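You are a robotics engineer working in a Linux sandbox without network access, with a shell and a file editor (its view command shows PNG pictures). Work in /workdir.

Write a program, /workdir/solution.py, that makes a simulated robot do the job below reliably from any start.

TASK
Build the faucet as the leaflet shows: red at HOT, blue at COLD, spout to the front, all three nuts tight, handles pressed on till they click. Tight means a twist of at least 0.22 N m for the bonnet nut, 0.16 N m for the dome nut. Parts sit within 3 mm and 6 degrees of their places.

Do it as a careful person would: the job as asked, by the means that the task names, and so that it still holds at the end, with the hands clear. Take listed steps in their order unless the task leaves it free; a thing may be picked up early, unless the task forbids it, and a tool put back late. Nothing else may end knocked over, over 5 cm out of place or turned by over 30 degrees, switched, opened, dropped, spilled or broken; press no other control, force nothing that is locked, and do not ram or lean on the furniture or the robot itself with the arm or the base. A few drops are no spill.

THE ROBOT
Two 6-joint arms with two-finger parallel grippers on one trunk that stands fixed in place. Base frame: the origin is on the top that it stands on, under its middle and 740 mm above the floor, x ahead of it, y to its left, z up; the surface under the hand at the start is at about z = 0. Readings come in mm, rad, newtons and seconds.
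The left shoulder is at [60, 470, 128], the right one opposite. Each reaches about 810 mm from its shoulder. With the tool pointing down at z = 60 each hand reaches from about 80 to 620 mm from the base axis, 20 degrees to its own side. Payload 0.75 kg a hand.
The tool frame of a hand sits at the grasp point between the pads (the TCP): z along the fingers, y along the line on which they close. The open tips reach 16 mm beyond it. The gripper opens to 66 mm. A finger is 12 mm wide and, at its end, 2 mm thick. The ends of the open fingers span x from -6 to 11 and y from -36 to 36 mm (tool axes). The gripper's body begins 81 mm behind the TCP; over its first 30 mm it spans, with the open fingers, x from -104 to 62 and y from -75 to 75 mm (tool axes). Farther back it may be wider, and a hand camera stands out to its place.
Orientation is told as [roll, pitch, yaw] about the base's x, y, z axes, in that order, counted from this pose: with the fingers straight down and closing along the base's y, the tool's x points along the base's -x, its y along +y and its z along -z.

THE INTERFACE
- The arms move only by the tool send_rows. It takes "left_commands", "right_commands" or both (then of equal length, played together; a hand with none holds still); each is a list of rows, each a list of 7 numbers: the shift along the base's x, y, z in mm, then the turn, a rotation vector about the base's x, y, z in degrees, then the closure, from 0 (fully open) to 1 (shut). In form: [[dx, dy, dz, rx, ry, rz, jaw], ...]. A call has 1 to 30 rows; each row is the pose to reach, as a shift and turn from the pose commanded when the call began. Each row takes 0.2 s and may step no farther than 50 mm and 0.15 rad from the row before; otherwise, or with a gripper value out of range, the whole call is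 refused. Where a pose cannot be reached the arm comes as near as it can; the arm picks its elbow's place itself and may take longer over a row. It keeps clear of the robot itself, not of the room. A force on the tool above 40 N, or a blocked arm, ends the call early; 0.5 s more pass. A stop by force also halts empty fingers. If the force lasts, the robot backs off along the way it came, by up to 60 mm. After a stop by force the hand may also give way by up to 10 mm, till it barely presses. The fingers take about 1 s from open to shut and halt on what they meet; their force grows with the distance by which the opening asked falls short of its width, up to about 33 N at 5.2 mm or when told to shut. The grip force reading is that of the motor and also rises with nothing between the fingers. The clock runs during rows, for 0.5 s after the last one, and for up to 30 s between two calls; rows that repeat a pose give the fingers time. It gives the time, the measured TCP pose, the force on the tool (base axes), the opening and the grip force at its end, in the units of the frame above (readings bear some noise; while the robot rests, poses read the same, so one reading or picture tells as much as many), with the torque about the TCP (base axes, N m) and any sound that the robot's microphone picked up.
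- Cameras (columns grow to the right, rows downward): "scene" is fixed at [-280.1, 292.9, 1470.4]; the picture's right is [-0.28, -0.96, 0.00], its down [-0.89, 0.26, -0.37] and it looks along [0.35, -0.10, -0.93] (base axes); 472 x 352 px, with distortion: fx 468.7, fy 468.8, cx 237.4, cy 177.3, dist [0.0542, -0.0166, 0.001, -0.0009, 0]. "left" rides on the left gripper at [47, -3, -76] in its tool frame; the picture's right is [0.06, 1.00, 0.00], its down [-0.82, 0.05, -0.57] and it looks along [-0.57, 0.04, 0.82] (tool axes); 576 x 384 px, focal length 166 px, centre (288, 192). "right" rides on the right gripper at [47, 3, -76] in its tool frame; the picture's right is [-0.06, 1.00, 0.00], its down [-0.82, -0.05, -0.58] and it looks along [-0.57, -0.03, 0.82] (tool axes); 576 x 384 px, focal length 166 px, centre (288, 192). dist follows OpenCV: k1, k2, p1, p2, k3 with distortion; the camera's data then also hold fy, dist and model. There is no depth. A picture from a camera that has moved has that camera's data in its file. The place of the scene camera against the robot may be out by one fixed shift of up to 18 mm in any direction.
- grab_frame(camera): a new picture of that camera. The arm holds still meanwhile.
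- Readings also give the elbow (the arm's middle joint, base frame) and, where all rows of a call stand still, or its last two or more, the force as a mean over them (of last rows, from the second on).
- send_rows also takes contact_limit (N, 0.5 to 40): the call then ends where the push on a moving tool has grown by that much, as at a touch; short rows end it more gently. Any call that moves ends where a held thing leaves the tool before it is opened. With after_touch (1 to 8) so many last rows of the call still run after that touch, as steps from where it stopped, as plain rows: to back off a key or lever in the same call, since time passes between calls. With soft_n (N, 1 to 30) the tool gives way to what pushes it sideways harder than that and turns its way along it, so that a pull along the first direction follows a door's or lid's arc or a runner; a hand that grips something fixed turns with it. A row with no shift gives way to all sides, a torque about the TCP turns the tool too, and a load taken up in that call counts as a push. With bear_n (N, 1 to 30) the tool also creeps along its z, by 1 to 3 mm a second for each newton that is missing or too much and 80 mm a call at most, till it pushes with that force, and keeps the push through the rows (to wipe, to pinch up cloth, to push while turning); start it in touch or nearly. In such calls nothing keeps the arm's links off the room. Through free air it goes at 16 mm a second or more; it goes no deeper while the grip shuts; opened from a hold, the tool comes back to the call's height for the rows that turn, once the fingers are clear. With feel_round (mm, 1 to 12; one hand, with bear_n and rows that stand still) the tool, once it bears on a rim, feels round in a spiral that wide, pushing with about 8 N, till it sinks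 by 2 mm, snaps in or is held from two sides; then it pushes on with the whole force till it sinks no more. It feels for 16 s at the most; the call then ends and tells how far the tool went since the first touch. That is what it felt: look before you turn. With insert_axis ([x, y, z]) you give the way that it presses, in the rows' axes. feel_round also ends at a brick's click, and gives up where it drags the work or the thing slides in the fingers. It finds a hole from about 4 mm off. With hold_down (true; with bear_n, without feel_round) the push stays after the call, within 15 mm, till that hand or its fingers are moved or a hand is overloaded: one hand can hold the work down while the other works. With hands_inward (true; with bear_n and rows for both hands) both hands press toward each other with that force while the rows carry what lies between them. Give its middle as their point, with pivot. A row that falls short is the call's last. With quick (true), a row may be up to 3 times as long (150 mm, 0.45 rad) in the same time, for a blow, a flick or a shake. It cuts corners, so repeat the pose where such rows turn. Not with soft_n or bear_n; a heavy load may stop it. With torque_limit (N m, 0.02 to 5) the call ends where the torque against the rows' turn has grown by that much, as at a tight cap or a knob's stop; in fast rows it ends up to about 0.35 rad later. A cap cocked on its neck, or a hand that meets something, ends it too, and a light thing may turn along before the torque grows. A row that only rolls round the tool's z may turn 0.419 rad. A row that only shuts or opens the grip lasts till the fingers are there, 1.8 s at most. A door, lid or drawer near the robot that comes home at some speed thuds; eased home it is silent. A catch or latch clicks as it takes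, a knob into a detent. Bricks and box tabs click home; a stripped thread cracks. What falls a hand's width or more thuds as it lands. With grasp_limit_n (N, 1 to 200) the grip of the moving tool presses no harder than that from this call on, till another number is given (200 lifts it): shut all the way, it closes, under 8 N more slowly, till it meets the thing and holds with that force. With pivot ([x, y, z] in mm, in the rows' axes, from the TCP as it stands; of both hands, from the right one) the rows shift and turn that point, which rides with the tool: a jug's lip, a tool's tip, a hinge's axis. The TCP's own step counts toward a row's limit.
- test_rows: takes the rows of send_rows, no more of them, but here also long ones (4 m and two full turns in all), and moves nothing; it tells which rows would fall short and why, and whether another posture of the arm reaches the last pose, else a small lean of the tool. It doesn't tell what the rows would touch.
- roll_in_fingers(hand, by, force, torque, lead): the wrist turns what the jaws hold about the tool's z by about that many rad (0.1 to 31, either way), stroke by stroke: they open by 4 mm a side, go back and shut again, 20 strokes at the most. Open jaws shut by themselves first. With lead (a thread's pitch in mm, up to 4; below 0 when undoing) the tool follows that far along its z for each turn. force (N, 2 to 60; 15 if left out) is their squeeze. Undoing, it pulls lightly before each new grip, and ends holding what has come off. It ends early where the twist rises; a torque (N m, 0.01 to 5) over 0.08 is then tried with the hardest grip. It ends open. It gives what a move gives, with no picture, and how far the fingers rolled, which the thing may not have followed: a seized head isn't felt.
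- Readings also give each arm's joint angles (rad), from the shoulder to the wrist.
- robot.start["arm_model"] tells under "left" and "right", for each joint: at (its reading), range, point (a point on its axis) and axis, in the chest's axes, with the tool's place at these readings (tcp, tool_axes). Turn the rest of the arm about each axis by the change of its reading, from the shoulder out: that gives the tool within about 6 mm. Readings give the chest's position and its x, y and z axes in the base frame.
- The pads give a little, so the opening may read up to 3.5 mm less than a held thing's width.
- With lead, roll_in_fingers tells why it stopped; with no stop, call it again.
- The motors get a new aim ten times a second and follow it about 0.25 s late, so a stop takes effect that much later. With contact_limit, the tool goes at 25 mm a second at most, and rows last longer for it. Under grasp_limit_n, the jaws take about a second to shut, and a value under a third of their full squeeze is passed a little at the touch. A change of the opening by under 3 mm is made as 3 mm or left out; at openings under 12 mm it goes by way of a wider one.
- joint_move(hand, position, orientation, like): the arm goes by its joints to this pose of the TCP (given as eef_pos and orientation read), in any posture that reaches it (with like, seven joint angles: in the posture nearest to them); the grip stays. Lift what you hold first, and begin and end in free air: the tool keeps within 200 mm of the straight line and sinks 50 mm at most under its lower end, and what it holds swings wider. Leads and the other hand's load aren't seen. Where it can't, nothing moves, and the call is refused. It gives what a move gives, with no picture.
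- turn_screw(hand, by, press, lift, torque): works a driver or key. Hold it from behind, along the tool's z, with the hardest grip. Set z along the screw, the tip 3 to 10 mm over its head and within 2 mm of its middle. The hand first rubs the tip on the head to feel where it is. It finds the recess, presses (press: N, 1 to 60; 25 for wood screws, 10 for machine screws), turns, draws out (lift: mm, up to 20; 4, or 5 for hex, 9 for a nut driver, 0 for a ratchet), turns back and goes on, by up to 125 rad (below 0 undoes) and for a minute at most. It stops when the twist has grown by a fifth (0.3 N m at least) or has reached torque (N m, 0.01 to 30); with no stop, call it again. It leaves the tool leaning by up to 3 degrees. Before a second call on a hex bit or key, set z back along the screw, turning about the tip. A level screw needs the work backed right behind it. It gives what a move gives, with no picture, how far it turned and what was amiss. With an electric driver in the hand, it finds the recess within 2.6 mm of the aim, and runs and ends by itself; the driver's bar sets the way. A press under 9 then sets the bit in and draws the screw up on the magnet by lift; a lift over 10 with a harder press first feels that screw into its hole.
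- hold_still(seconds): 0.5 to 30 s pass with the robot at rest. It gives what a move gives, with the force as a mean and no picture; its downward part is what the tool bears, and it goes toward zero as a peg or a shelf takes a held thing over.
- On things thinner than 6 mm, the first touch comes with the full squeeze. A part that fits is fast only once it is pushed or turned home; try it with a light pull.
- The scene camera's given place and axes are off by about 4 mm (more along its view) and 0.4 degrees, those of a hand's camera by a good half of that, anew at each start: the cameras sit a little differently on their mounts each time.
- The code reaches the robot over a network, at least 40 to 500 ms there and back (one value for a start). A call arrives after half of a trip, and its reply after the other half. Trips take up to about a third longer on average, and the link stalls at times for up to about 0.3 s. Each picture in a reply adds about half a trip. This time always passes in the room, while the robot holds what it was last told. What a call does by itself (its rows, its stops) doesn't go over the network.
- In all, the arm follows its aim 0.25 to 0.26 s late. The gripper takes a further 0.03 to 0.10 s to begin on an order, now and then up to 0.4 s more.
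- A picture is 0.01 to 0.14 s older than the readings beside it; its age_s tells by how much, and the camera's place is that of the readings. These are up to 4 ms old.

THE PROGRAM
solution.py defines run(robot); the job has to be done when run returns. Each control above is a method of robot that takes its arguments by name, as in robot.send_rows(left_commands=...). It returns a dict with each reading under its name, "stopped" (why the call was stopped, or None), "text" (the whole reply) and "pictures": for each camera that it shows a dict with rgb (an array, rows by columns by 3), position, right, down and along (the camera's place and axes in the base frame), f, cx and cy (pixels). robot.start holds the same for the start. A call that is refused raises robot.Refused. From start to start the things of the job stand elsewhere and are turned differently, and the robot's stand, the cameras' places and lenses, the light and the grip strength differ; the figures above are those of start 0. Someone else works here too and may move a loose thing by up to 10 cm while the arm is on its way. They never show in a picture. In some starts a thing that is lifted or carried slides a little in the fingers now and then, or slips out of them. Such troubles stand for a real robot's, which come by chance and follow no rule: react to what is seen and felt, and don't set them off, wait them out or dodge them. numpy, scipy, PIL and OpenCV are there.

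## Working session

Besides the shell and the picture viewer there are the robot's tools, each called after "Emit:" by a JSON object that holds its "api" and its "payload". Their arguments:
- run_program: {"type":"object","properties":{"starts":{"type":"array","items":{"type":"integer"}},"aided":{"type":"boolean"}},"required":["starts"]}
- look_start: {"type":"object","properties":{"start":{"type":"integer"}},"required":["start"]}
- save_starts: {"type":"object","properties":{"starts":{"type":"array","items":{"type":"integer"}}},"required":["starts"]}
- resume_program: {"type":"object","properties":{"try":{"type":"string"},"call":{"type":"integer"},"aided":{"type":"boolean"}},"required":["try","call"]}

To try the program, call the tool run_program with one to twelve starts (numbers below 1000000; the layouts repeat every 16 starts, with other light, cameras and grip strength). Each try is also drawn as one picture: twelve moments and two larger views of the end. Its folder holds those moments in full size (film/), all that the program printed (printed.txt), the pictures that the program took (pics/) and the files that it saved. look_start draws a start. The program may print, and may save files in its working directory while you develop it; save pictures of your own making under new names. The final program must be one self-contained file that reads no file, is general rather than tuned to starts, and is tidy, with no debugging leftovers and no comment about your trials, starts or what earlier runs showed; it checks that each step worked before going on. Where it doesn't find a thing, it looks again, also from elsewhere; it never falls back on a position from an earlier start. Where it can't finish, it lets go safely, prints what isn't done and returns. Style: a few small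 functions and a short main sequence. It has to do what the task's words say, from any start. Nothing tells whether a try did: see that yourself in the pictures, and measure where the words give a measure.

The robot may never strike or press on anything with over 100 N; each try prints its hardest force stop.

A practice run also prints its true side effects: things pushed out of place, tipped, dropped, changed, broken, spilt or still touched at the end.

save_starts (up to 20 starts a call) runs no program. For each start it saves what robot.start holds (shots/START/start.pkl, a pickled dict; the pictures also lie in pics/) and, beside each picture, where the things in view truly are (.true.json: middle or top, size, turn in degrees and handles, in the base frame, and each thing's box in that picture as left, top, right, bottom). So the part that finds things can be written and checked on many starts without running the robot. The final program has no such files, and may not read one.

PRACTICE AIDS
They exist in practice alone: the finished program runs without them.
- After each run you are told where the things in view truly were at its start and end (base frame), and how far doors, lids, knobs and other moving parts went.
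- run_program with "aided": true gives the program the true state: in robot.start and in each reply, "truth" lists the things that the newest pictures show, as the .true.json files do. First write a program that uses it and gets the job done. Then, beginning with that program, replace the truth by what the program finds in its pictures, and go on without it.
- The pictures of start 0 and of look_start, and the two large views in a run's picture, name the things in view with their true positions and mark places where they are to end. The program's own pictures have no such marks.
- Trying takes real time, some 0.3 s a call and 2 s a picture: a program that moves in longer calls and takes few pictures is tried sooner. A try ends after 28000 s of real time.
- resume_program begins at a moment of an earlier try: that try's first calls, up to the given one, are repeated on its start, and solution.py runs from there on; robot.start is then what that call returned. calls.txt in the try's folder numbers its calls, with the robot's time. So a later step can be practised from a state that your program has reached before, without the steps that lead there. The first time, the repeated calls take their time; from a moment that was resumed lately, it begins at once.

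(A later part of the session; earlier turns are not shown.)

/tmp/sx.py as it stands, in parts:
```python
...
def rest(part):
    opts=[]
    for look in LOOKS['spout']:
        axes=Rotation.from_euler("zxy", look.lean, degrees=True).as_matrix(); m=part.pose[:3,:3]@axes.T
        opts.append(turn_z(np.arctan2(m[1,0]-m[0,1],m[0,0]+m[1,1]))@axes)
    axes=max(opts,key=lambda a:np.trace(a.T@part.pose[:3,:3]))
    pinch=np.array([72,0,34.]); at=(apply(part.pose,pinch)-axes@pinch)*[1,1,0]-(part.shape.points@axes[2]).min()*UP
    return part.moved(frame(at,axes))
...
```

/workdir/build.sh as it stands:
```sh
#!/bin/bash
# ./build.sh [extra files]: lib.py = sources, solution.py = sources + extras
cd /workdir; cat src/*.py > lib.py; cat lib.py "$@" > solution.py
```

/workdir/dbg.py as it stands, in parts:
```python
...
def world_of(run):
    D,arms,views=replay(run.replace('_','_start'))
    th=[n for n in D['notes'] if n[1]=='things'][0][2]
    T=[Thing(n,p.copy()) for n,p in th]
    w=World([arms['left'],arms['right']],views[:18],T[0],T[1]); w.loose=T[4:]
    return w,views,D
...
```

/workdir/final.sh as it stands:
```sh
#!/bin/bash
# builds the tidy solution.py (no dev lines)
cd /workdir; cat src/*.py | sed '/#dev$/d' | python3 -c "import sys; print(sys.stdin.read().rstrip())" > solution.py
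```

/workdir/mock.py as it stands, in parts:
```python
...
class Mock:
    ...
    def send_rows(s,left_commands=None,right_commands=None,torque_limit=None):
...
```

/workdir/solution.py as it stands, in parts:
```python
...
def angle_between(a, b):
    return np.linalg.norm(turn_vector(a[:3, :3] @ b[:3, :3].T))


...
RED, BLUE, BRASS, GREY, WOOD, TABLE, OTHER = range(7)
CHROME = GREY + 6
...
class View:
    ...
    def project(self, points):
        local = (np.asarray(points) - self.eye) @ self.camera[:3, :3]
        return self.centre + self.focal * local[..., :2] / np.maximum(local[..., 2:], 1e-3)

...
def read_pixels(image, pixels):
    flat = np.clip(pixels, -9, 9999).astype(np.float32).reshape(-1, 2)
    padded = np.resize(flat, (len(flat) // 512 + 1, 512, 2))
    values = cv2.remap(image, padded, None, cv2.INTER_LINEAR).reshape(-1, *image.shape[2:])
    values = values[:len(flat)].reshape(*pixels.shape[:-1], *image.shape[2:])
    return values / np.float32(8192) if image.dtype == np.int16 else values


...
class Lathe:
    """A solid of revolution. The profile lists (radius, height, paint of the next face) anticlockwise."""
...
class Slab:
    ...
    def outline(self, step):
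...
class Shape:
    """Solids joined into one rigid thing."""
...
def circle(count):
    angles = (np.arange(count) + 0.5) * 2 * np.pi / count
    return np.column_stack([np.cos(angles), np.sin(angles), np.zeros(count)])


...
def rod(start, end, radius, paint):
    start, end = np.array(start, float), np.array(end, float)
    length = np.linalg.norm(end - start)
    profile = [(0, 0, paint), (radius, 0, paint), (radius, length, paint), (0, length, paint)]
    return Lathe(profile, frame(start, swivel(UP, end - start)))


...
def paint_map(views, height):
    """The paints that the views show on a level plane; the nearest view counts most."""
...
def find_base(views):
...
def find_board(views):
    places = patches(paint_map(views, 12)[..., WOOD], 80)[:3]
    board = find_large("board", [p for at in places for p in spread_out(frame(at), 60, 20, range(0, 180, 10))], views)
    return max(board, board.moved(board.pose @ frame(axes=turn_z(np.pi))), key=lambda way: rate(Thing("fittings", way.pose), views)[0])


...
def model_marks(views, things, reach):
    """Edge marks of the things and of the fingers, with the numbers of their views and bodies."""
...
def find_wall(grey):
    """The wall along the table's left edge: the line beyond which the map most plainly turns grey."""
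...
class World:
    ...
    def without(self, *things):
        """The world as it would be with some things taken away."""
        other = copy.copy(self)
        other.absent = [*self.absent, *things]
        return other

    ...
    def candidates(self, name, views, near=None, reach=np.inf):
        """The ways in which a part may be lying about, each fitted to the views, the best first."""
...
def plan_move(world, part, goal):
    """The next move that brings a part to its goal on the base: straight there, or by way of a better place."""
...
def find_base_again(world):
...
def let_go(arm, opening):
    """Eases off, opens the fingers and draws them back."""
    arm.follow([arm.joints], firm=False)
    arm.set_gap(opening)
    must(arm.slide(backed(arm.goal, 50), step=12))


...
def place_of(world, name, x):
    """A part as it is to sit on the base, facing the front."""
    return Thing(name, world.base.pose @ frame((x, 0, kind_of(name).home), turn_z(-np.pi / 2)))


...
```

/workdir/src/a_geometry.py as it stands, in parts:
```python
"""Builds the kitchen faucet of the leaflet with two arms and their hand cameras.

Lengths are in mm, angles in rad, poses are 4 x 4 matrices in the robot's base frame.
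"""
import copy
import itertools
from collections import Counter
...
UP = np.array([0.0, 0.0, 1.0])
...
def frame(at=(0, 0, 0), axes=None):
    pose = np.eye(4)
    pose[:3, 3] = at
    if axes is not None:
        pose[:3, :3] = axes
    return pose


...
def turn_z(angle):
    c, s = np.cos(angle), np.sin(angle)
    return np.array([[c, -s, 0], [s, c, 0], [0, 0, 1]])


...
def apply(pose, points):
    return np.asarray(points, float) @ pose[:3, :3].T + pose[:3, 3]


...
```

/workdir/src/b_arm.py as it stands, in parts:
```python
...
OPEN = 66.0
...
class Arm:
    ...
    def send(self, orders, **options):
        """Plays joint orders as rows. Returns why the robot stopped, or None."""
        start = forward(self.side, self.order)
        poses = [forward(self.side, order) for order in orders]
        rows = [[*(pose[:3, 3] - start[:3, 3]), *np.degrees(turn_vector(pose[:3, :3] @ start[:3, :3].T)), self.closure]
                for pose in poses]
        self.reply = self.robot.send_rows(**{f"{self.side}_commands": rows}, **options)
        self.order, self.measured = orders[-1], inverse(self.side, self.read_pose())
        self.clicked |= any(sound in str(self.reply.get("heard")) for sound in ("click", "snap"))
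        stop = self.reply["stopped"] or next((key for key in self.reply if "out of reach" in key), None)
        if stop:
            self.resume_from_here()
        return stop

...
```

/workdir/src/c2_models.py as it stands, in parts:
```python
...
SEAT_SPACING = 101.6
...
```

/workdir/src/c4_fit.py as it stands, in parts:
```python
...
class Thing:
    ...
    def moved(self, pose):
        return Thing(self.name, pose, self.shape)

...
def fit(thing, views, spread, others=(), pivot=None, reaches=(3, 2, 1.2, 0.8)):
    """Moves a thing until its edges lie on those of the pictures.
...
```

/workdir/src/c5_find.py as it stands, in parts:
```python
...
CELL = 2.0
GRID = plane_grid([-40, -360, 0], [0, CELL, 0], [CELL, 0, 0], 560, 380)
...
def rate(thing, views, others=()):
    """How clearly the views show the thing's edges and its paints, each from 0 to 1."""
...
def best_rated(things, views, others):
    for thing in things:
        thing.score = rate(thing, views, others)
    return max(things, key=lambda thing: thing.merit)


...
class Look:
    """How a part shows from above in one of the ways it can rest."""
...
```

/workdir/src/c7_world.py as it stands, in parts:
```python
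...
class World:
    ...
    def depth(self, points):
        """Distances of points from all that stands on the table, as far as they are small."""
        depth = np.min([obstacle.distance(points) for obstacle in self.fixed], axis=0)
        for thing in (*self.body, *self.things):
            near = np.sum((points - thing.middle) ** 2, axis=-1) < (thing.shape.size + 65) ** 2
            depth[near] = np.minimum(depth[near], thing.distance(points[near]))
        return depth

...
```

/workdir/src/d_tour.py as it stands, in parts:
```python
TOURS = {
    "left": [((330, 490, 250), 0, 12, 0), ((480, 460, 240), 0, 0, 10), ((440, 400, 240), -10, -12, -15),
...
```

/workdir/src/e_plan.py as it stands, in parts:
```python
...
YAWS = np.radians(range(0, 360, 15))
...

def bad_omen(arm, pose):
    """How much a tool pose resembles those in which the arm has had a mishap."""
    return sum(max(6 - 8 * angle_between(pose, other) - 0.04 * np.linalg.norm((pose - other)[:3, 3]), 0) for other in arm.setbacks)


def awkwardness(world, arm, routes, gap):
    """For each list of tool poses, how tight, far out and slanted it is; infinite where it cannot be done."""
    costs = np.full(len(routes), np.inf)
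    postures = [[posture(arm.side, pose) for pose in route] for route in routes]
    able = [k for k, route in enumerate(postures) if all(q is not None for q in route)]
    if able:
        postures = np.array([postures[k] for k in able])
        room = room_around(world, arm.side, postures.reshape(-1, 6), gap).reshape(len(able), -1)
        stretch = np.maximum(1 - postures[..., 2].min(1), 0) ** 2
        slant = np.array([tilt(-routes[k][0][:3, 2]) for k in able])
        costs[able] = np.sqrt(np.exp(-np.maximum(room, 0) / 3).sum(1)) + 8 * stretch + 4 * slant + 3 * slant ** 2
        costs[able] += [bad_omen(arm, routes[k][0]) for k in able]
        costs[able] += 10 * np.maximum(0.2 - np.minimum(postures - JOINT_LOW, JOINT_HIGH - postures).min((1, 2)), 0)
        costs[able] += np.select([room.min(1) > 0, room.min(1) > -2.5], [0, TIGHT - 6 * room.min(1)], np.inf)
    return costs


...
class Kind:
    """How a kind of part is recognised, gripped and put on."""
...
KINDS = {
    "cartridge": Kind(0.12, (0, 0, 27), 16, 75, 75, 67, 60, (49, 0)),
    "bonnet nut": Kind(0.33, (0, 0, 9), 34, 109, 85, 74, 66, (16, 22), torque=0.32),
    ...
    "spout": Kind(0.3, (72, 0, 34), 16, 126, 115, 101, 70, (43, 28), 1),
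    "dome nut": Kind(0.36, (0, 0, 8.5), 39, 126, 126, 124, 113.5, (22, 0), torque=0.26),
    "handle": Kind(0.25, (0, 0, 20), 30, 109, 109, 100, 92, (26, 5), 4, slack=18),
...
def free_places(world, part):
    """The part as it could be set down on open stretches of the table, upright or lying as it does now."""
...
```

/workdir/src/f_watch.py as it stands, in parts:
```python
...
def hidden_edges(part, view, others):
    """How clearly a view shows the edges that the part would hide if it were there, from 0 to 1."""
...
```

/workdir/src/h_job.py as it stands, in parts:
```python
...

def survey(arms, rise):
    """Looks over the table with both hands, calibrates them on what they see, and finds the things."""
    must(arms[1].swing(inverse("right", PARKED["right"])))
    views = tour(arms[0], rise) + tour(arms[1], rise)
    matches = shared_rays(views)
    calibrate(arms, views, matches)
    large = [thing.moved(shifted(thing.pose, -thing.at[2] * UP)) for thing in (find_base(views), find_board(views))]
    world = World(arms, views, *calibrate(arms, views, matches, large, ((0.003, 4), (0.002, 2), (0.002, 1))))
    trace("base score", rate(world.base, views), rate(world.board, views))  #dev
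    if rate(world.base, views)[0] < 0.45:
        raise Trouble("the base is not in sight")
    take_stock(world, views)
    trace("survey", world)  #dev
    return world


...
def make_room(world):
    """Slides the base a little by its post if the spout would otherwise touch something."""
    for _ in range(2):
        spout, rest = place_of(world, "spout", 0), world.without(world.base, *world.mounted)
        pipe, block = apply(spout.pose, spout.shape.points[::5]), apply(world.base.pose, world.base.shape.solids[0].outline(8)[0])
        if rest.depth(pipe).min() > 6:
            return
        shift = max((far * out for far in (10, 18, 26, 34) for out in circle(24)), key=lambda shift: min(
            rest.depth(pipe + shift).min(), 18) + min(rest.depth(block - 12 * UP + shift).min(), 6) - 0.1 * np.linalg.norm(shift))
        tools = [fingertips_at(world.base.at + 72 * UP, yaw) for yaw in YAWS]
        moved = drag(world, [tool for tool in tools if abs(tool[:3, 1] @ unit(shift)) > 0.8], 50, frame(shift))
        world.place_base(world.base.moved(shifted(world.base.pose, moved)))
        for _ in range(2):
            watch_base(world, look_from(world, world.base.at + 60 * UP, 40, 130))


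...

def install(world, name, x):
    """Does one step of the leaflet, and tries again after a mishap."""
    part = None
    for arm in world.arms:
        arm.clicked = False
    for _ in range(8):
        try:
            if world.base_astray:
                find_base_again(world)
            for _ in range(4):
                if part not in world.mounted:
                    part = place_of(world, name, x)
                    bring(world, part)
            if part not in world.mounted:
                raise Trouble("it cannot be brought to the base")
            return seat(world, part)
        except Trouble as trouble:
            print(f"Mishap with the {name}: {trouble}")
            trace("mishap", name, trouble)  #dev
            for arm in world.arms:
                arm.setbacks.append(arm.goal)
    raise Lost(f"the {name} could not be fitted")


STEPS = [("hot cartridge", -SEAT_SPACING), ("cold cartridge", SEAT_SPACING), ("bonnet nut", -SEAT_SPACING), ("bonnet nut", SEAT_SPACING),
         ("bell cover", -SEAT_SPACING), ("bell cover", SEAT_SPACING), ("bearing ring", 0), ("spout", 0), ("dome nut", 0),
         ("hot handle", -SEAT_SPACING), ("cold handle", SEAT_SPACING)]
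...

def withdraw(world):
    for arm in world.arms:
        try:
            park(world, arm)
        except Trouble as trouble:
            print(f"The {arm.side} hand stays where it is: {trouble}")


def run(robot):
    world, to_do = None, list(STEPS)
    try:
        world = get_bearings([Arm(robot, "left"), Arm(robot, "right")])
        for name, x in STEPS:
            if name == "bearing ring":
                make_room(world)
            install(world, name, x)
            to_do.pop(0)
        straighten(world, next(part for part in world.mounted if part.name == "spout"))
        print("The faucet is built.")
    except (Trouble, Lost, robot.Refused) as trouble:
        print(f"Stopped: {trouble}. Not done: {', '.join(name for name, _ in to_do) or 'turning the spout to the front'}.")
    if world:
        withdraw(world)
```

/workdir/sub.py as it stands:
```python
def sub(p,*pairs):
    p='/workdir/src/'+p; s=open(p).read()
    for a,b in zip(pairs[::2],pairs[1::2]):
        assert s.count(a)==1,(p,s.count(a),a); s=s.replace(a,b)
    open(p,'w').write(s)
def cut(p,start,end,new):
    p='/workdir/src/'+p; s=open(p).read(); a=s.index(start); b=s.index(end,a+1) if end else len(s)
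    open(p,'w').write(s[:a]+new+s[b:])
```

```bash
cd /workdir && python3 - <<'E'
from sub import *
sub('b_arm.py','''        self.reply = self.robot.send_rows(**{f"{self.side}_commands": rows}, **options)
''','''        try:
            self.reply = self.robot.send_rows(**{f"{self.side}_commands": rows}, **options)
        except self.robot.Refused as refusal:
            self.aim = self.measured
            return f"the move was refused: {refusal}"
''')
sub('e_plan.py','Kind(0.12, (0, 0, 27), 16, 75, 75, 67, 60, (49, 0))','Kind(0.12, (0, 0, 27), 16, 75, 75, 67, 60, (49, 1))',
 '(22, 0), torque=0.26','(22, 1), torque=0.26')
sub('h_job.py','''def install(world, name, x):''','''def open_hands(world):
    for arm in world.arms:
        if arm.shut:
            with suppress(Trouble):
                let_go(arm, min(arm.gap + 12, OPEN))


def install(world, name, x):''',
'''                find_base_again(world)
''','''                find_base_again(world)
            if name == "bearing ring":
                make_room(world)
''',
'''                arm.setbacks.append(arm.goal)
''','''                arm.setbacks.append(arm.goal)
            open_hands(world)
''',
'''            if name == "bearing ring":
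                make_room(world)
            install(world, name, x)
''','''            install(world, name, x)
''',
'''def withdraw(world):
''','''def withdraw(world):
    open_hands(world)
''')
E
./final.sh; grep -n '.\{126,\}' src/*.py | grep -v '#dev' | cut -c1-220
python3 - <<'E'
import ast,re,collections
src=open('/workdir/solution.py').read(); t=ast.parse(src)
words=collections.Counter(re.findall(r'[A-Za-z_]\w*',src))
for n in ast.walk(t):
    if isinstance(n,(ast.FunctionDef,ast.ClassDef)) and words[n.name]<2 and not n.name.startswith('__'): print('unused',n.name)
    if isinstance(n,ast.Name) and isinstance(n.ctx,ast.Store) and words[n.id]<2: print('unused name',n.id)
    if isinstance(n,ast.Attribute) and isinstance(n.ctx,ast.Store) and words[n.attr]<2: print('unused attr',n.attr)
    if isinstance(n,(ast.Import,ast.ImportFrom)):
        for a in n.names:
            if words[a.asname or a.name]<2: print('unused import',a.name)
    if isinstance(n,ast.FunctionDef):
        loads={x.id for x in ast.walk(n) if isinstance(x,ast.Name) and isinstance(x.ctx,ast.Load)}
        st={x.id for x in ast.walk(n) if isinstance(x,ast.Name) and isinstance(x.ctx,ast.Store)}|{a.arg for a in n.args.args}
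        for s in st-loads-{'_','self'}: print('unused local',n.name,s)
        if n.end_lineno-n.lineno>26: print('long',n.name,n.end_lineno-n.lineno)
E
```

```text
src/b_arm.py:153:        surprise = (self.measured - self.order - droop(self.measured) - self.sag + self.way * self.friction) * np.abs(self.way)
src/c1_shapes.py:55:        for corner, side, normal, paint in zip(*(a[self.real] for a in (self.corners, self.sides, self.normals, self.paints))):
src/c2_models.py:14:    hub = Lathe([(4, 0, paint), (10, 0, paint), (11, 8, paint), (11, 25, paint), (10.3, 26, paint), (9.3, 26, GREY), (0, 26, OTHER),
src/c2_models.py:16:    spoke = [(0, 9, paint), (3.6, 9, paint), (3.6, 21, paint), (5, 24, paint), (5, 26.5, paint), (3.5, 29, paint), (0, 30, paint)]
src/c2_models.py:33:    return Shape(hub, *(rod(a, b, 8.2, CHROME) for a, b in zip(bends, bends[1:])), rod((190.5, 0, 38), (190.5, 0, 57), 10.8, CHROME))
src/c2_models.py:39:    return Shape(*(Lathe(socket, frame((x, -35, 0))) for x in (-9, 67)), *(Slab((x, -35, 16), (6, 30, 8), WOOD) for x in (-99, -81)),
src/c4_fit.py:106:                    pull = np.column_stack([((view.project(world + 0.1 * e) - pixels) * normals).sum(1) * 10 for e in np.eye(3)])
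src/c5_find.py:92:    free = best_rated([fit(start, views, np.add(spread, [0, 0, 1.4, 0.1, 0.1, 0]), others) for start in (kept, starts[0])], views, others)
src/c5_find.py:133:    return max(board, board.moved(board.pose @ frame(axes=turn_z(np.pi))), key=lambda way: rate(Thing("fittings", way.pose), views)[0])
src/c5_find.py:151:    return [Look(paint, (0, 0, 26), 10), Look(paint, (0, 0, 16), 12, 24, (0, 0, 104)), Look(paint, (0, 0, 16), 12, 24, (0, 0, 74))]
src/c5_find.py:167:    "bonnet nut": [Look(BRASS, (0, 0, 14), 17), Look(BRASS, (0, 0, 2), 17, 1, (0, 0, 180)), Look(BRASS, (0, 0, 8), 13, 24, (0, 0, 90))],
src/c5_find.py:169:    "bell cover": [Look(GREY, (0, 0, 28), 19), Look(GREY, (0, 0, 2), 25, 1, (0, 0, 180)), Look(GREY, (0, 0, 12), 18, 24, (0, 0, 101))],
src/c5_find.py:170:    "dome nut": [Look(GREY, (0, 0, 18), 17), Look(GREY, (0, 0, 0), 19, 1, (0, 0, 180)), Look(GREY, (0, 0, 9), 14, 24, (0, 0, 90))],
src/c6_calib.py:59:        marks.append((np.tile([i, len(things) + i], (len(fingers), 1)), *edge_marks(view, view.tool, *fingers.swapaxes(0, 1), reach)))
src/c7_world.py:27:        row, column = (np.clip((points[..., k] - GRID[0, 0, k]) / CELL + 0.5, 0, self.field.shape[k] - 1).astype(int) for k in (0, 1))
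src/c7_world.py:59:        return read_pixels(contrast, np.column_stack([line[0] + line[1] * (x - 380) - GRID[0, 0, 1], x - GRID[0, 0, 0]]) / CELL).sum()
src/c8_astray.py:49:    """The ways in which a part may have come to rest in any attitude near a point, each fitted to the views, the best first."""
src/e_plan.py:7:FINGER_LEVELS = np.array([(-70, -22, 24, 5, 42), (-45, -28, 28, 4, 24), (-20, -19, 18, 1, 19), (0, -8, 14, 0, 9), (TIP, -3, 8, 0, 2)])
src/e_plan.py:60:    return sum(max(6 - 8 * angle_between(pose, other) - 0.04 * np.linalg.norm((pose - other)[:3, 3]), 0) for other in arm.setbacks)
src/e_plan.py:176:    return [shifted(tool, np.clip(max(min(3.5 - height, 4), 1.5 - height), 0, 7) * UP) for tool, height in zip(tools, heights)]
src/e_plan.py:186:    options = [(number, part.pose @ grasp, drawback) for number, (group, drawback) in enumerate(grasps(part)) for grasp in group]
src/e_plan.py:213:        """The goal, tipped down about the pinch: the spout swivels up from there to its post's middle as it meets the rim."""
src/e_plan.py:214:        return self.goal.moved(self.goal.pose @ frame((self.dip * kind_of(self.goal.name).pinch[2], 0, 0), turn_y(-self.dip)))
src/e_plan.py:266:    moves = [best_move({(take.arm, take.group): take}, place, grips(world.holding(place), place)) for place in free_places(world, part)]
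src/e_plan.py:319:    """A path for carrying: slower, and let down to just over what lies under it, so that a part that slips does not fall far."""
src/e_plan.py:337:            low_path += list(np.linspace([path[0], *low_path][-1], q, int(np.linalg.norm((tool - last)[:3, 3]) / 26) + 2)[1:])
src/f_watch.py:28:    poses = [frame(point, turn_z(yaw) @ DOWN @ turn_y(pitch)) @ frame((back, 0, -height)) for yaw in YAWS for pitch in (0, -0.35)]
src/f_watch.py:50:    """Looks from several sides for a part near a point, if asked also for one that leans on something. Returns whether it is there."""
src/f_watch.py:70:    """Looks for a part: round where it was last known, then all over the table, then closely there and at what resembles it."""
src/f_watch.py:101:    """Refits a held part's pose in the tool's frame to a view. It counts as shifted between the pads only if that is plain."""
src/f_watch.py:108:        return best_rated([fit(held.moved(pose), [view], spread, world.things, view.tool @ pinch) for pose in poses], [view], world.things)
src/f_watch.py:118:    """Refits the base to a view. A poor fit is undone; with much of the base in sight, it means that the base has been moved."""
src/f_watch.py:163:        seen = best_rated([fit(part.moved(start), [view], spread, others, frame(start[:3, 3])) for start in starts], [view], others)
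src/f_watch.py:165:        if np.prod(seen.score) > 0.55 or (part.name != "bearing ring" and seen.score[0] > hidden_edges(seen, view, others) + 0.08):
src/g_hands.py:37:    """Where the table has kept a slanted hand too high, closes it part way and sinks till the part is midway between the pads."""
src/g_hands.py:158:        if kind.home + lift < kind.caught - 4 and room_around(world, arm.side, [inverse(arm.side, pose)], arm.gap).min() < -1:
src/g_hands.py:213:        arm.slide(shifted(arm.goal, -apply(arm.goal @ held.pose, held.shape.points)[:, 2].min() * UP), step=5, contact_limit=8)
src/g_hands.py:338:    """Presses a part down with the fingertips until it clicks or the push has grown by the force. Returns whether it clicked."""
src/h_job.py:37:        pipe, block = apply(spout.pose, spout.shape.points[::5]), apply(world.base.pose, world.base.shape.solids[0].outline(8)[0])
src/h_job.py:41:            rest.depth(pipe + shift).min(), 18) + min(rest.depth(block - 12 * UP + shift).min(), 6) - 0.1 * np.linalg.norm(shift))
src/h_job.py:59:        tools = [start @ frame(at, turn_y(pitch)) @ fingertips_at((0, 0, 0), np.radians(spin)) for spin in spins for pitch in (0, -0.35, 0.35)]
src/h_job.py:118:STEPS = [("hot cartridge", -SEAT_SPACING), ("cold cartridge", SEAT_SPACING), ("bonnet nut", -SEAT_SPACING), ("bonnet nut", SEAT_SPACING),
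long fit 28
long calibrate 33
long tighten 28
unused local edges eye
unused name TABLE
```

```bash
cd /workdir && python3 - <<'E'
from sub import *
sub('a_geometry.py','''"""Builds the kitchen faucet of the leaflet with two arms and their hand cameras.

''','''"""Builds the kitchen faucet of the leaflet with two arms and their hand cameras.

The hands look over the table, calibrate themselves on those pictures and find the things by fitting models to them.
Each part is then picked, put on, screwed or pressed home and checked, in the leaflet's order: see run() at the end.

''')
sub('c2_models.py','''    hub = Lathe([(4, 0, paint), (10, 0, paint), (11, 8, paint), (11, 25, paint), (10.3, 26, paint), (9.3, 26, GREY), (0, 26, OTHER),
                 (0, 14, OTHER), (4, 14, OTHER)])
    spoke = [(0, 9, paint), (3.6, 9, paint), (3.6, 21, paint), (5, 24, paint), (5, 26.5, paint), (3.5, 29, paint), (0, 30, paint)]
''','''    hub = Lathe([(4, 0, paint), (10, 0, paint), (11, 8, paint), (11, 25, paint), (10.3, 26, paint), (9.3, 26, GREY),
                 (0, 26, OTHER), (0, 14, OTHER), (4, 14, OTHER)])
    spoke = [(r, z, paint) for r, z in ((0, 9), (3.6, 9), (3.6, 21), (5, 24), (5, 26.5), (3.5, 29), (0, 30))]
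''','''    return Shape(hub, *(rod(a, b, 8.2, CHROME) for a, b in zip(bends, bends[1:])), rod((190.5, 0, 38), (190.5, 0, 57), 10.8, CHROME))
''','''    nozzle = rod((190.5, 0, 38), (190.5, 0, 57), 10.8, CHROME)
    return Shape(hub, *(rod(a, b, 8.2, CHROME) for a, b in zip(bends, bends[1:])), nozzle)
''','''for x in (-9, 67)), *(Slab''','''for x in (-9, 67)),
                 *(Slab''')
sub('c4_fit.py','''                    pull = np.column_stack([((view.project(world + 0.1 * e) - pixels) * normals).sum(1) * 10 for e in np.eye(3)])
''','''                    pull = np.column_stack([((view.project(world + 0.1 * way) - pixels) * normals).sum(1) * 10
                                            for way in np.eye(3)])
''')
sub('c5_find.py','''    free = best_rated([fit(start, views, np.add(spread, [0, 0, 1.4, 0.1, 0.1, 0]), others) for start in (kept, starts[0])], views, others)
''','''    wider = np.add(spread, [0, 0, 1.4, 0.1, 0.1, 0])
    free = best_rated([fit(start, views, wider, others) for start in (kept, starts[0])], views, others)
''','''    return max(board, board.moved(board.pose @ frame(axes=turn_z(np.pi))), key=lambda way: rate(Thing("fittings", way.pose), views)[0])
''','''    turned = board.moved(board.pose @ frame(axes=turn_z(np.pi)))
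    return max(board, turned, key=lambda way: rate(Thing("fittings", way.pose), views)[0])
''','''    return [Look(paint, (0, 0, 26), 10), Look(paint, (0, 0, 16), 12, 24, (0, 0, 104)), Look(paint, (0, 0, 16), 12, 24, (0, 0, 74))]
''','''    return [Look(paint, (0, 0, 26), 10), *(Look(paint, (0, 0, 16), 12, 24, (0, 0, lean)) for lean in (104, 74))]
''','''(0, 0, 180)), Look(BRASS, (0, 0, 8)''','''(0, 0, 180)),
                   Look(BRASS, (0, 0, 8)''','''(0, 0, 180)), Look(GREY, (0, 0, 12)''','''(0, 0, 180)),
                   Look(GREY, (0, 0, 12)''','''(0, 0, 180)), Look(GREY, (0, 0, 9)''','''(0, 0, 180)),
                 Look(GREY, (0, 0, 9)''')
sub('c6_calib.py','''(len(fingers), 1)), *edge_marks''','''(len(fingers), 1)),
                      *edge_marks''')
sub('c7_world.py','''        row, column = (np.clip((points[..., k] - GRID[0, 0, k]) / CELL + 0.5, 0, self.field.shape[k] - 1).astype(int) for k in (0, 1))
''','''        row, column = (np.clip((points[..., k] - GRID[0, 0, k]) / CELL + 0.5, 0, self.field.shape[k] - 1).astype(int)
                       for k in (0, 1))
''','''        return read_pixels(contrast, np.column_stack([line[0] + line[1] * (x - 380) - GRID[0, 0, 1], x - GRID[0, 0, 0]]) / CELL).sum()
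''','''        y = line[0] + line[1] * (x - 380)
        return read_pixels(contrast, np.column_stack([y - GRID[0, 0, 1], x - GRID[0, 0, 0]]) / CELL).sum()
''')
sub('e_plan.py','''(-20, -19, 18, 1, 19), (0, -8''','''(-20, -19, 18, 1, 19),
                          (0, -8''','''    return sum(max(6 - 8 * angle_between(pose, other) - 0.04 * np.linalg.norm((pose - other)[:3, 3]), 0) for other in arm.setbacks)
''','''    return sum(max(6 - 8 * angle_between(pose, other) - 0.04 * np.linalg.norm((pose - other)[:3, 3]), 0)
               for other in arm.setbacks)
''','''place), place)) for place in free_places(world, part)]''','''place), place))
             for place in free_places(world, part)]''','''            low_path += list(np.linspace([path[0], *low_path][-1], q, int(np.linalg.norm((tool - last)[:3, 3]) / 26) + 2)[1:])
''','''            count = int(np.linalg.norm((tool - last)[:3, 3]) / 26) + 2
            low_path += list(np.linspace([path[0], *low_path][-1], q, count)[1:])
''','def bad_omen(','def mishap_cost(','[bad_omen(','[mishap_cost(')
sub('f_watch.py','''@ frame((back, 0, -height)) for yaw in YAWS''','''@ frame((back, 0, -height))
             for yaw in YAWS''','''    """Looks from several sides for a part near a point, if asked also for one that leans on something. Returns whether it is there."""
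''','''    """Looks from several sides for a part near a point, if asked also for a leaning one. Returns whether it is there."""
''','''        return best_rated([fit(held.moved(pose), [view], spread, world.things, view.tool @ pinch) for pose in poses], [view], world.things)
''','''        fits = [fit(held.moved(pose), [view], spread, world.things, view.tool @ pinch) for pose in poses]
        return best_rated(fits, [view], world.things)
''','''        seen = best_rated([fit(part.moved(start), [view], spread, others, frame(start[:3, 3])) for start in starts], [view], others)
''','''        fits = [fit(part.moved(start), [view], spread, others, frame(start[:3, 3])) for start in starts]
        seen = best_rated(fits, [view], others)
''','''        if np.prod(seen.score) > 0.55 or (part.name != "bearing ring" and seen.score[0] > hidden_edges(seen, view, others) + 0.08):
            return seen
''','''        if np.prod(seen.score) > 0.55:
            return seen
        if part.name != "bearing ring" and seen.score[0] > hidden_edges(seen, view, others) + 0.08:
            return seen
''')
sub('g_hands.py','''    """Where the table has kept a slanted hand too high, closes it part way and sinks till the part is midway between the pads."""
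''','''    """Where the table has kept a slanted hand high, closes it part way and sinks till the part is midway between the pads."""
''')
sub('h_job.py','''        pipe, block = apply(spout.pose, spout.shape.points[::5]), apply(world.base.pose, world.base.shape.solids[0].outline(8)[0])
''','''        pipe = apply(spout.pose, spout.shape.points[::5])
        block = apply(world.base.pose, world.base.shape.solids[0].outline(8)[0]) - 12 * UP
''','''        shift = max((far * out for far in (10, 18, 26, 34) for out in circle(24)), key=lambda shift: min(
            rest.depth(pipe + shift).min(), 18) + min(rest.depth(block - 12 * UP + shift).min(), 6) - 0.1 * np.linalg.norm(shift))
''','''        shifts = [far * out for far in (10, 18, 26, 34) for out in circle(24)]
        shift = max(shifts, key=lambda shift: min(rest.depth(pipe + shift).min(), 18) + min(rest.depth(block + shift).min(), 6)
                    - 0.1 * np.linalg.norm(shift))
''','''np.radians(spin)) for spin in spins''','''np.radians(spin))
                 for spin in spins''')
s=open('src/h_job.py').read()
a=s.index('STEPS = ['); b=s.index('def withdraw')
s=s[:a]+s[b:]
s=s.replace('''def survey(arms''','''STEPS = [("hot cartridge", -SEAT_SPACING), ("cold cartridge", SEAT_SPACING),
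         ("bonnet nut", -SEAT_SPACING), ("bonnet nut", SEAT_SPACING),
         ("bell cover", -SEAT_SPACING), ("bell cover", SEAT_SPACING),
         ("bearing ring", 0), ("spout", 0), ("dome nut", 0),
         ("hot handle", -SEAT_SPACING), ("cold handle", SEAT_SPACING)]
COUNTS = Counter(name for name, _ in STEPS)


def survey(arms''',1)
open('src/h_job.py','w').write(s)
sub('d_tour.py','TOURS = {','''# ---------------------------------------------------- looking over the table

TOURS = {''')
E
head -5 src/d_tour.py; tail -3 src/c8_astray.py; grep -n "bad_omen" *.py src/* | grep -v "^lib\|^solution"; ./final.sh; awk 'length>130' solution.py | wc -l; sed -n '/^# -* the job/,$p' solution.py; grep -n -B3 -A3 "^# ---" solution.py | cut -c1-60 | head -150 | awk 'NF' | head -5; python3 - <<'E'
import re
s=open('/workdir/solution.py').read()
print(len(re.findall(r'\n\n\n\n',s)), [m.start() for m in re.finditer(r'[^\n]\n\n?(def |class |# ----)',s) if not s[:m.start()+1].split('\n')[-1].startswith(('# ---','@'))][:10], len(s.split('\n')))
E
```

```text
# ---------------------------------------------------- looking over the table

TOURS = {
    "left": [((330, 490, 250), 0, 12, 0), ((480, 460, 240), 0, 0, 10), ((440, 400, 240), -10, -12, -15),
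             ((430, 330, 250), 12, 0, -110), ((480, 200, 250), 8, -10, 10), ((370, 70, 240), -10, 0, 55),
    return sorted(things, key=lambda thing: -thing.merit)


0
# ------------------------------------------------------------------ the job

STEPS = [("hot cartridge", -SEAT_SPACING), ("cold cartridge", SEAT_SPACING),
         ("bonnet nut", -SEAT_SPACING), ("bonnet nut", SEAT_SPACING),
         ("bell cover", -SEAT_SPACING), ("bell cover", SEAT_SPACING),
         ("bearing ring", 0), ("spout", 0), ("dome nut", 0),
         ("hot handle", -SEAT_SPACING), ("cold handle", SEAT_SPACING)]
COUNTS = Counter(name for name, _ in STEPS)


def survey(arms, rise):
    """Looks over the table with both hands, calibrates them on what they see, and finds the things."""
    must(arms[1].swing(inverse("right", PARKED["right"])))
    views = tour(arms[0], rise) + tour(arms[1], rise)
    matches = shared_rays(views)
    calibrate(arms, views, matches)
    large = [thing.moved(shifted(thing.pose, -thing.at[2] * UP)) for thing in (find_base(views), find_board(views))]
    world = World(arms, views, *calibrate(arms, views, matches, large, ((0.003, 4), (0.002, 2), (0.002, 1))))
    if rate(world.base, views)[0] < 0.45:
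        raise Trouble("the base is not in sight")
    take_stock(world, views)
    return world


def get_bearings(arms):
    for rise in (0, 25, -15):
        try:
            return survey(arms, rise)
        except Trouble as trouble:
            print(f"Looking again: {trouble}")
    raise Lost("the faucet base was not found")


def place_of(world, name, x):
    """A part as it is to sit on the base, facing the front."""
    return Thing(name, world.base.pose @ frame((x, 0, kind_of(name).home), turn_z(-np.pi / 2)))


def make_room(world):
    """Slides the base a little by its post if the spout would otherwise touch something."""
    for _ in range(2):
        spout, rest = place_of(world, "spout", 0), world.without(world.base, *world.mounted)
        pipe = apply(spout.pose, spout.shape.points[::5])
        block = apply(world.base.pose, world.base.shape.solids[0].outline(8)[0]) - 12 * UP
        if rest.depth(pipe).min() > 6:
            return
        shifts = [far * out for far in (10, 18, 26, 34) for out in circle(24)]
        shift = max(shifts, key=lambda shift: min(rest.depth(pipe + shift).min(), 18) + min(rest.depth(block + shift).min(), 6)
                    - 0.1 * np.linalg.norm(shift))
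        tools = [fingertips_at(world.base.at + 72 * UP, yaw) for yaw in YAWS]
        moved = drag(world, [tool for tool in tools if abs(tool[:3, 1] @ unit(shift)) > 0.8], 50, frame(shift))
        world.place_base(world.base.moved(shifted(world.base.pose, moved)))
        for _ in range(2):
            watch_base(world, look_from(world, world.base.at + 60 * UP, 40, 130))


def straighten(world, part, aside=0.0):
    """Swivels the spout or a handle on its post until it faces the front, or so far aside. Returns it as seen then."""
    at, spins = ((110, 0, 44), (0, 180)) if part.name == "spout" else ((0, 0, 8), (45, 135, 225, 315))
    for _ in range(7):
        seen = inspect(world, part)
        start = frame(part.at, turn_z(heading(seen.pose[:3, 0])))
        miss = aside - heading(place_of(world, part.name, 0).pose[:3, :3].T @ start[:3, 0])
        if abs(miss) < np.radians(2.8):
            return seen
        end = start @ frame(axes=turn_z(np.clip(miss, -0.3, 0.3)))
        tools = [start @ frame(at, turn_y(pitch)) @ fingertips_at((0, 0, 0), np.radians(spin))
                 for spin in spins for pitch in (0, -0.35, 0.35)]
        drag(world.without(part), tools, 44, end @ np.linalg.inv(start))
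        part.pose = end
    raise Trouble("it does not swivel to where it should")


def seat(world, part):
    """Screws or presses a part home, and sees or hears that it is."""
    kind = kind_of(part.name)
    fast = not kind.torque and part.name != "spout"
    for attempt in range(4):
        lift = (straighten if fast and kind.turns < 24 else inspect)(world, part).at[2] - part.at[2]
        if "handle" in part.name:
            if any(arm.clicked for arm in world.arms) or press(world, part, lift, 40):
                return
        elif fast and lift < 2.6 + 0.5 * attempt:
            return
        elif kind.torque:
            fast = tighten(world, part, lift)
        else:
            press(world, part, lift, 14)
            fast = True
    raise Lost(f"the {part.name} does not go home")


def open_hands(world):
    for arm in world.arms:
        if arm.shut:
            with suppress(Trouble):
                let_go(arm, min(arm.gap + 12, OPEN))


def install(world, name, x):
    """Does one step of the leaflet, and tries again after a mishap."""
    part = None
    for arm in world.arms:
        arm.clicked = False
    for _ in range(8):
        try:
            if world.base_astray:
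                find_base_again(world)
            if name == "bearing ring":
                make_room(world)
            for _ in range(4):
                if part not in world.mounted:
                    part = place_of(world, name, x)
                    bring(world, part)
            if part not in world.mounted:
                raise Trouble("it cannot be brought to the base")
            return seat(world, part)
        except Trouble as trouble:
            print(f"Mishap with the {name}: {trouble}")
            for arm in world.arms:
                arm.setbacks.append(arm.goal)
            open_hands(world)
    raise Lost(f"the {name} could not be fitted")


def withdraw(world):
    open_hands(world)
    for arm in world.arms:
        try:
            park(world, arm)
        except Trouble as trouble:
            print(f"The {arm.side} hand stays where it is: {trouble}")


def run(robot):
    world, to_do = None, list(STEPS)
    try:
        world = get_bearings([Arm(robot, "left"), Arm(robot, "right")])
        for name, x in STEPS:
            install(world, name, x)
            to_do.pop(0)
        straighten(world, next(part for part in world.mounted if part.name == "spout"))
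        print("The faucet is built.")
    except (Trouble, Lost, robot.Refused) as trouble:
        print(f"Stopped: {trouble}. Not done: {', '.join(name for name, _ in to_do) or 'turning the spout to the front'}.")
    if world:
        withdraw(world)
35-        raise Trouble(stop)
36-
37-
38:# -------------------------------------------------------
39-
0 [] 2315
```

```bash
cd /workdir && ./build.sh rec.py && cat dbg.py && cat > /tmp/smoke.py <<'E'
from dbg import *
w,views,D=world_of('030_262')
v=views[:18]
print(find_board(v).at, find_base(v).at)
print(find_wall(paint_map(v,0)[...,GREY]).levels, w.depth(np.array([[300.,0,20]])))
print(model_marks(v,[w.base,w.board],2)[0].shape)
for n in ('hot cartridge','spout','dome nut'):
    ww=w.without(*[p for p in w.loose if p.name==n]); ww.loose=[p for p in w.loose if p.name!=n]
    c=ww.candidates(n,v); print(n,c[0].at,c[0].score)
p=next(p for p in w.loose if p.name=='spout'); m=plan_move(w,p,place_of(w,'spout',0)); print(m.cost)
E
time ./py /tmp/smoke.py; ./final.sh; cp solution.py bak/final1.py; cp -r src bak/src12; grep -n "trace\|#dev\|robot.seen\|open(" solution.py
```

```text
"""world of a run at some call, from truth + survey notes"""
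from off import *
import lib
lib.trace=lambda *a:None
def world_of(run):
    D,arms,views=replay(run.replace('_','_start'))
    th=[n for n in D['notes'] if n[1]=='things'][0][2]
    T=[Thing(n,p.copy()) for n,p in th]
    w=World([arms['left'],arms['right']],views[:18],T[0],T[1]); w.loose=T[4:]
    return w,views,D
def drop(w,name,near=None):
    ps=[p for p in w.loose if p.name==name]
    w.loose.remove(max(ps,key=lambda p:p.at[1]))
[349.  469.3  -0.8] [397.8 172.8   0.6]
[-638.] [42.4]
(2045, 2)
hot cartridge [461.9 411.6  11.8] (np.float64(0.7761405787304005), np.float64(0.5748561193731389))
spout [454.4 493.4  11.6] (np.float64(0.7047942860200035), np.float64(0.8547997752341369))
dome nut [524.9 -88.8  -0. ] (np.float64(0.7808214072685233), np.float64(0.9202781529048204))
5.698249396511545
real	0m35.446s
user	0m35.057s
sys	0m0.279s
```

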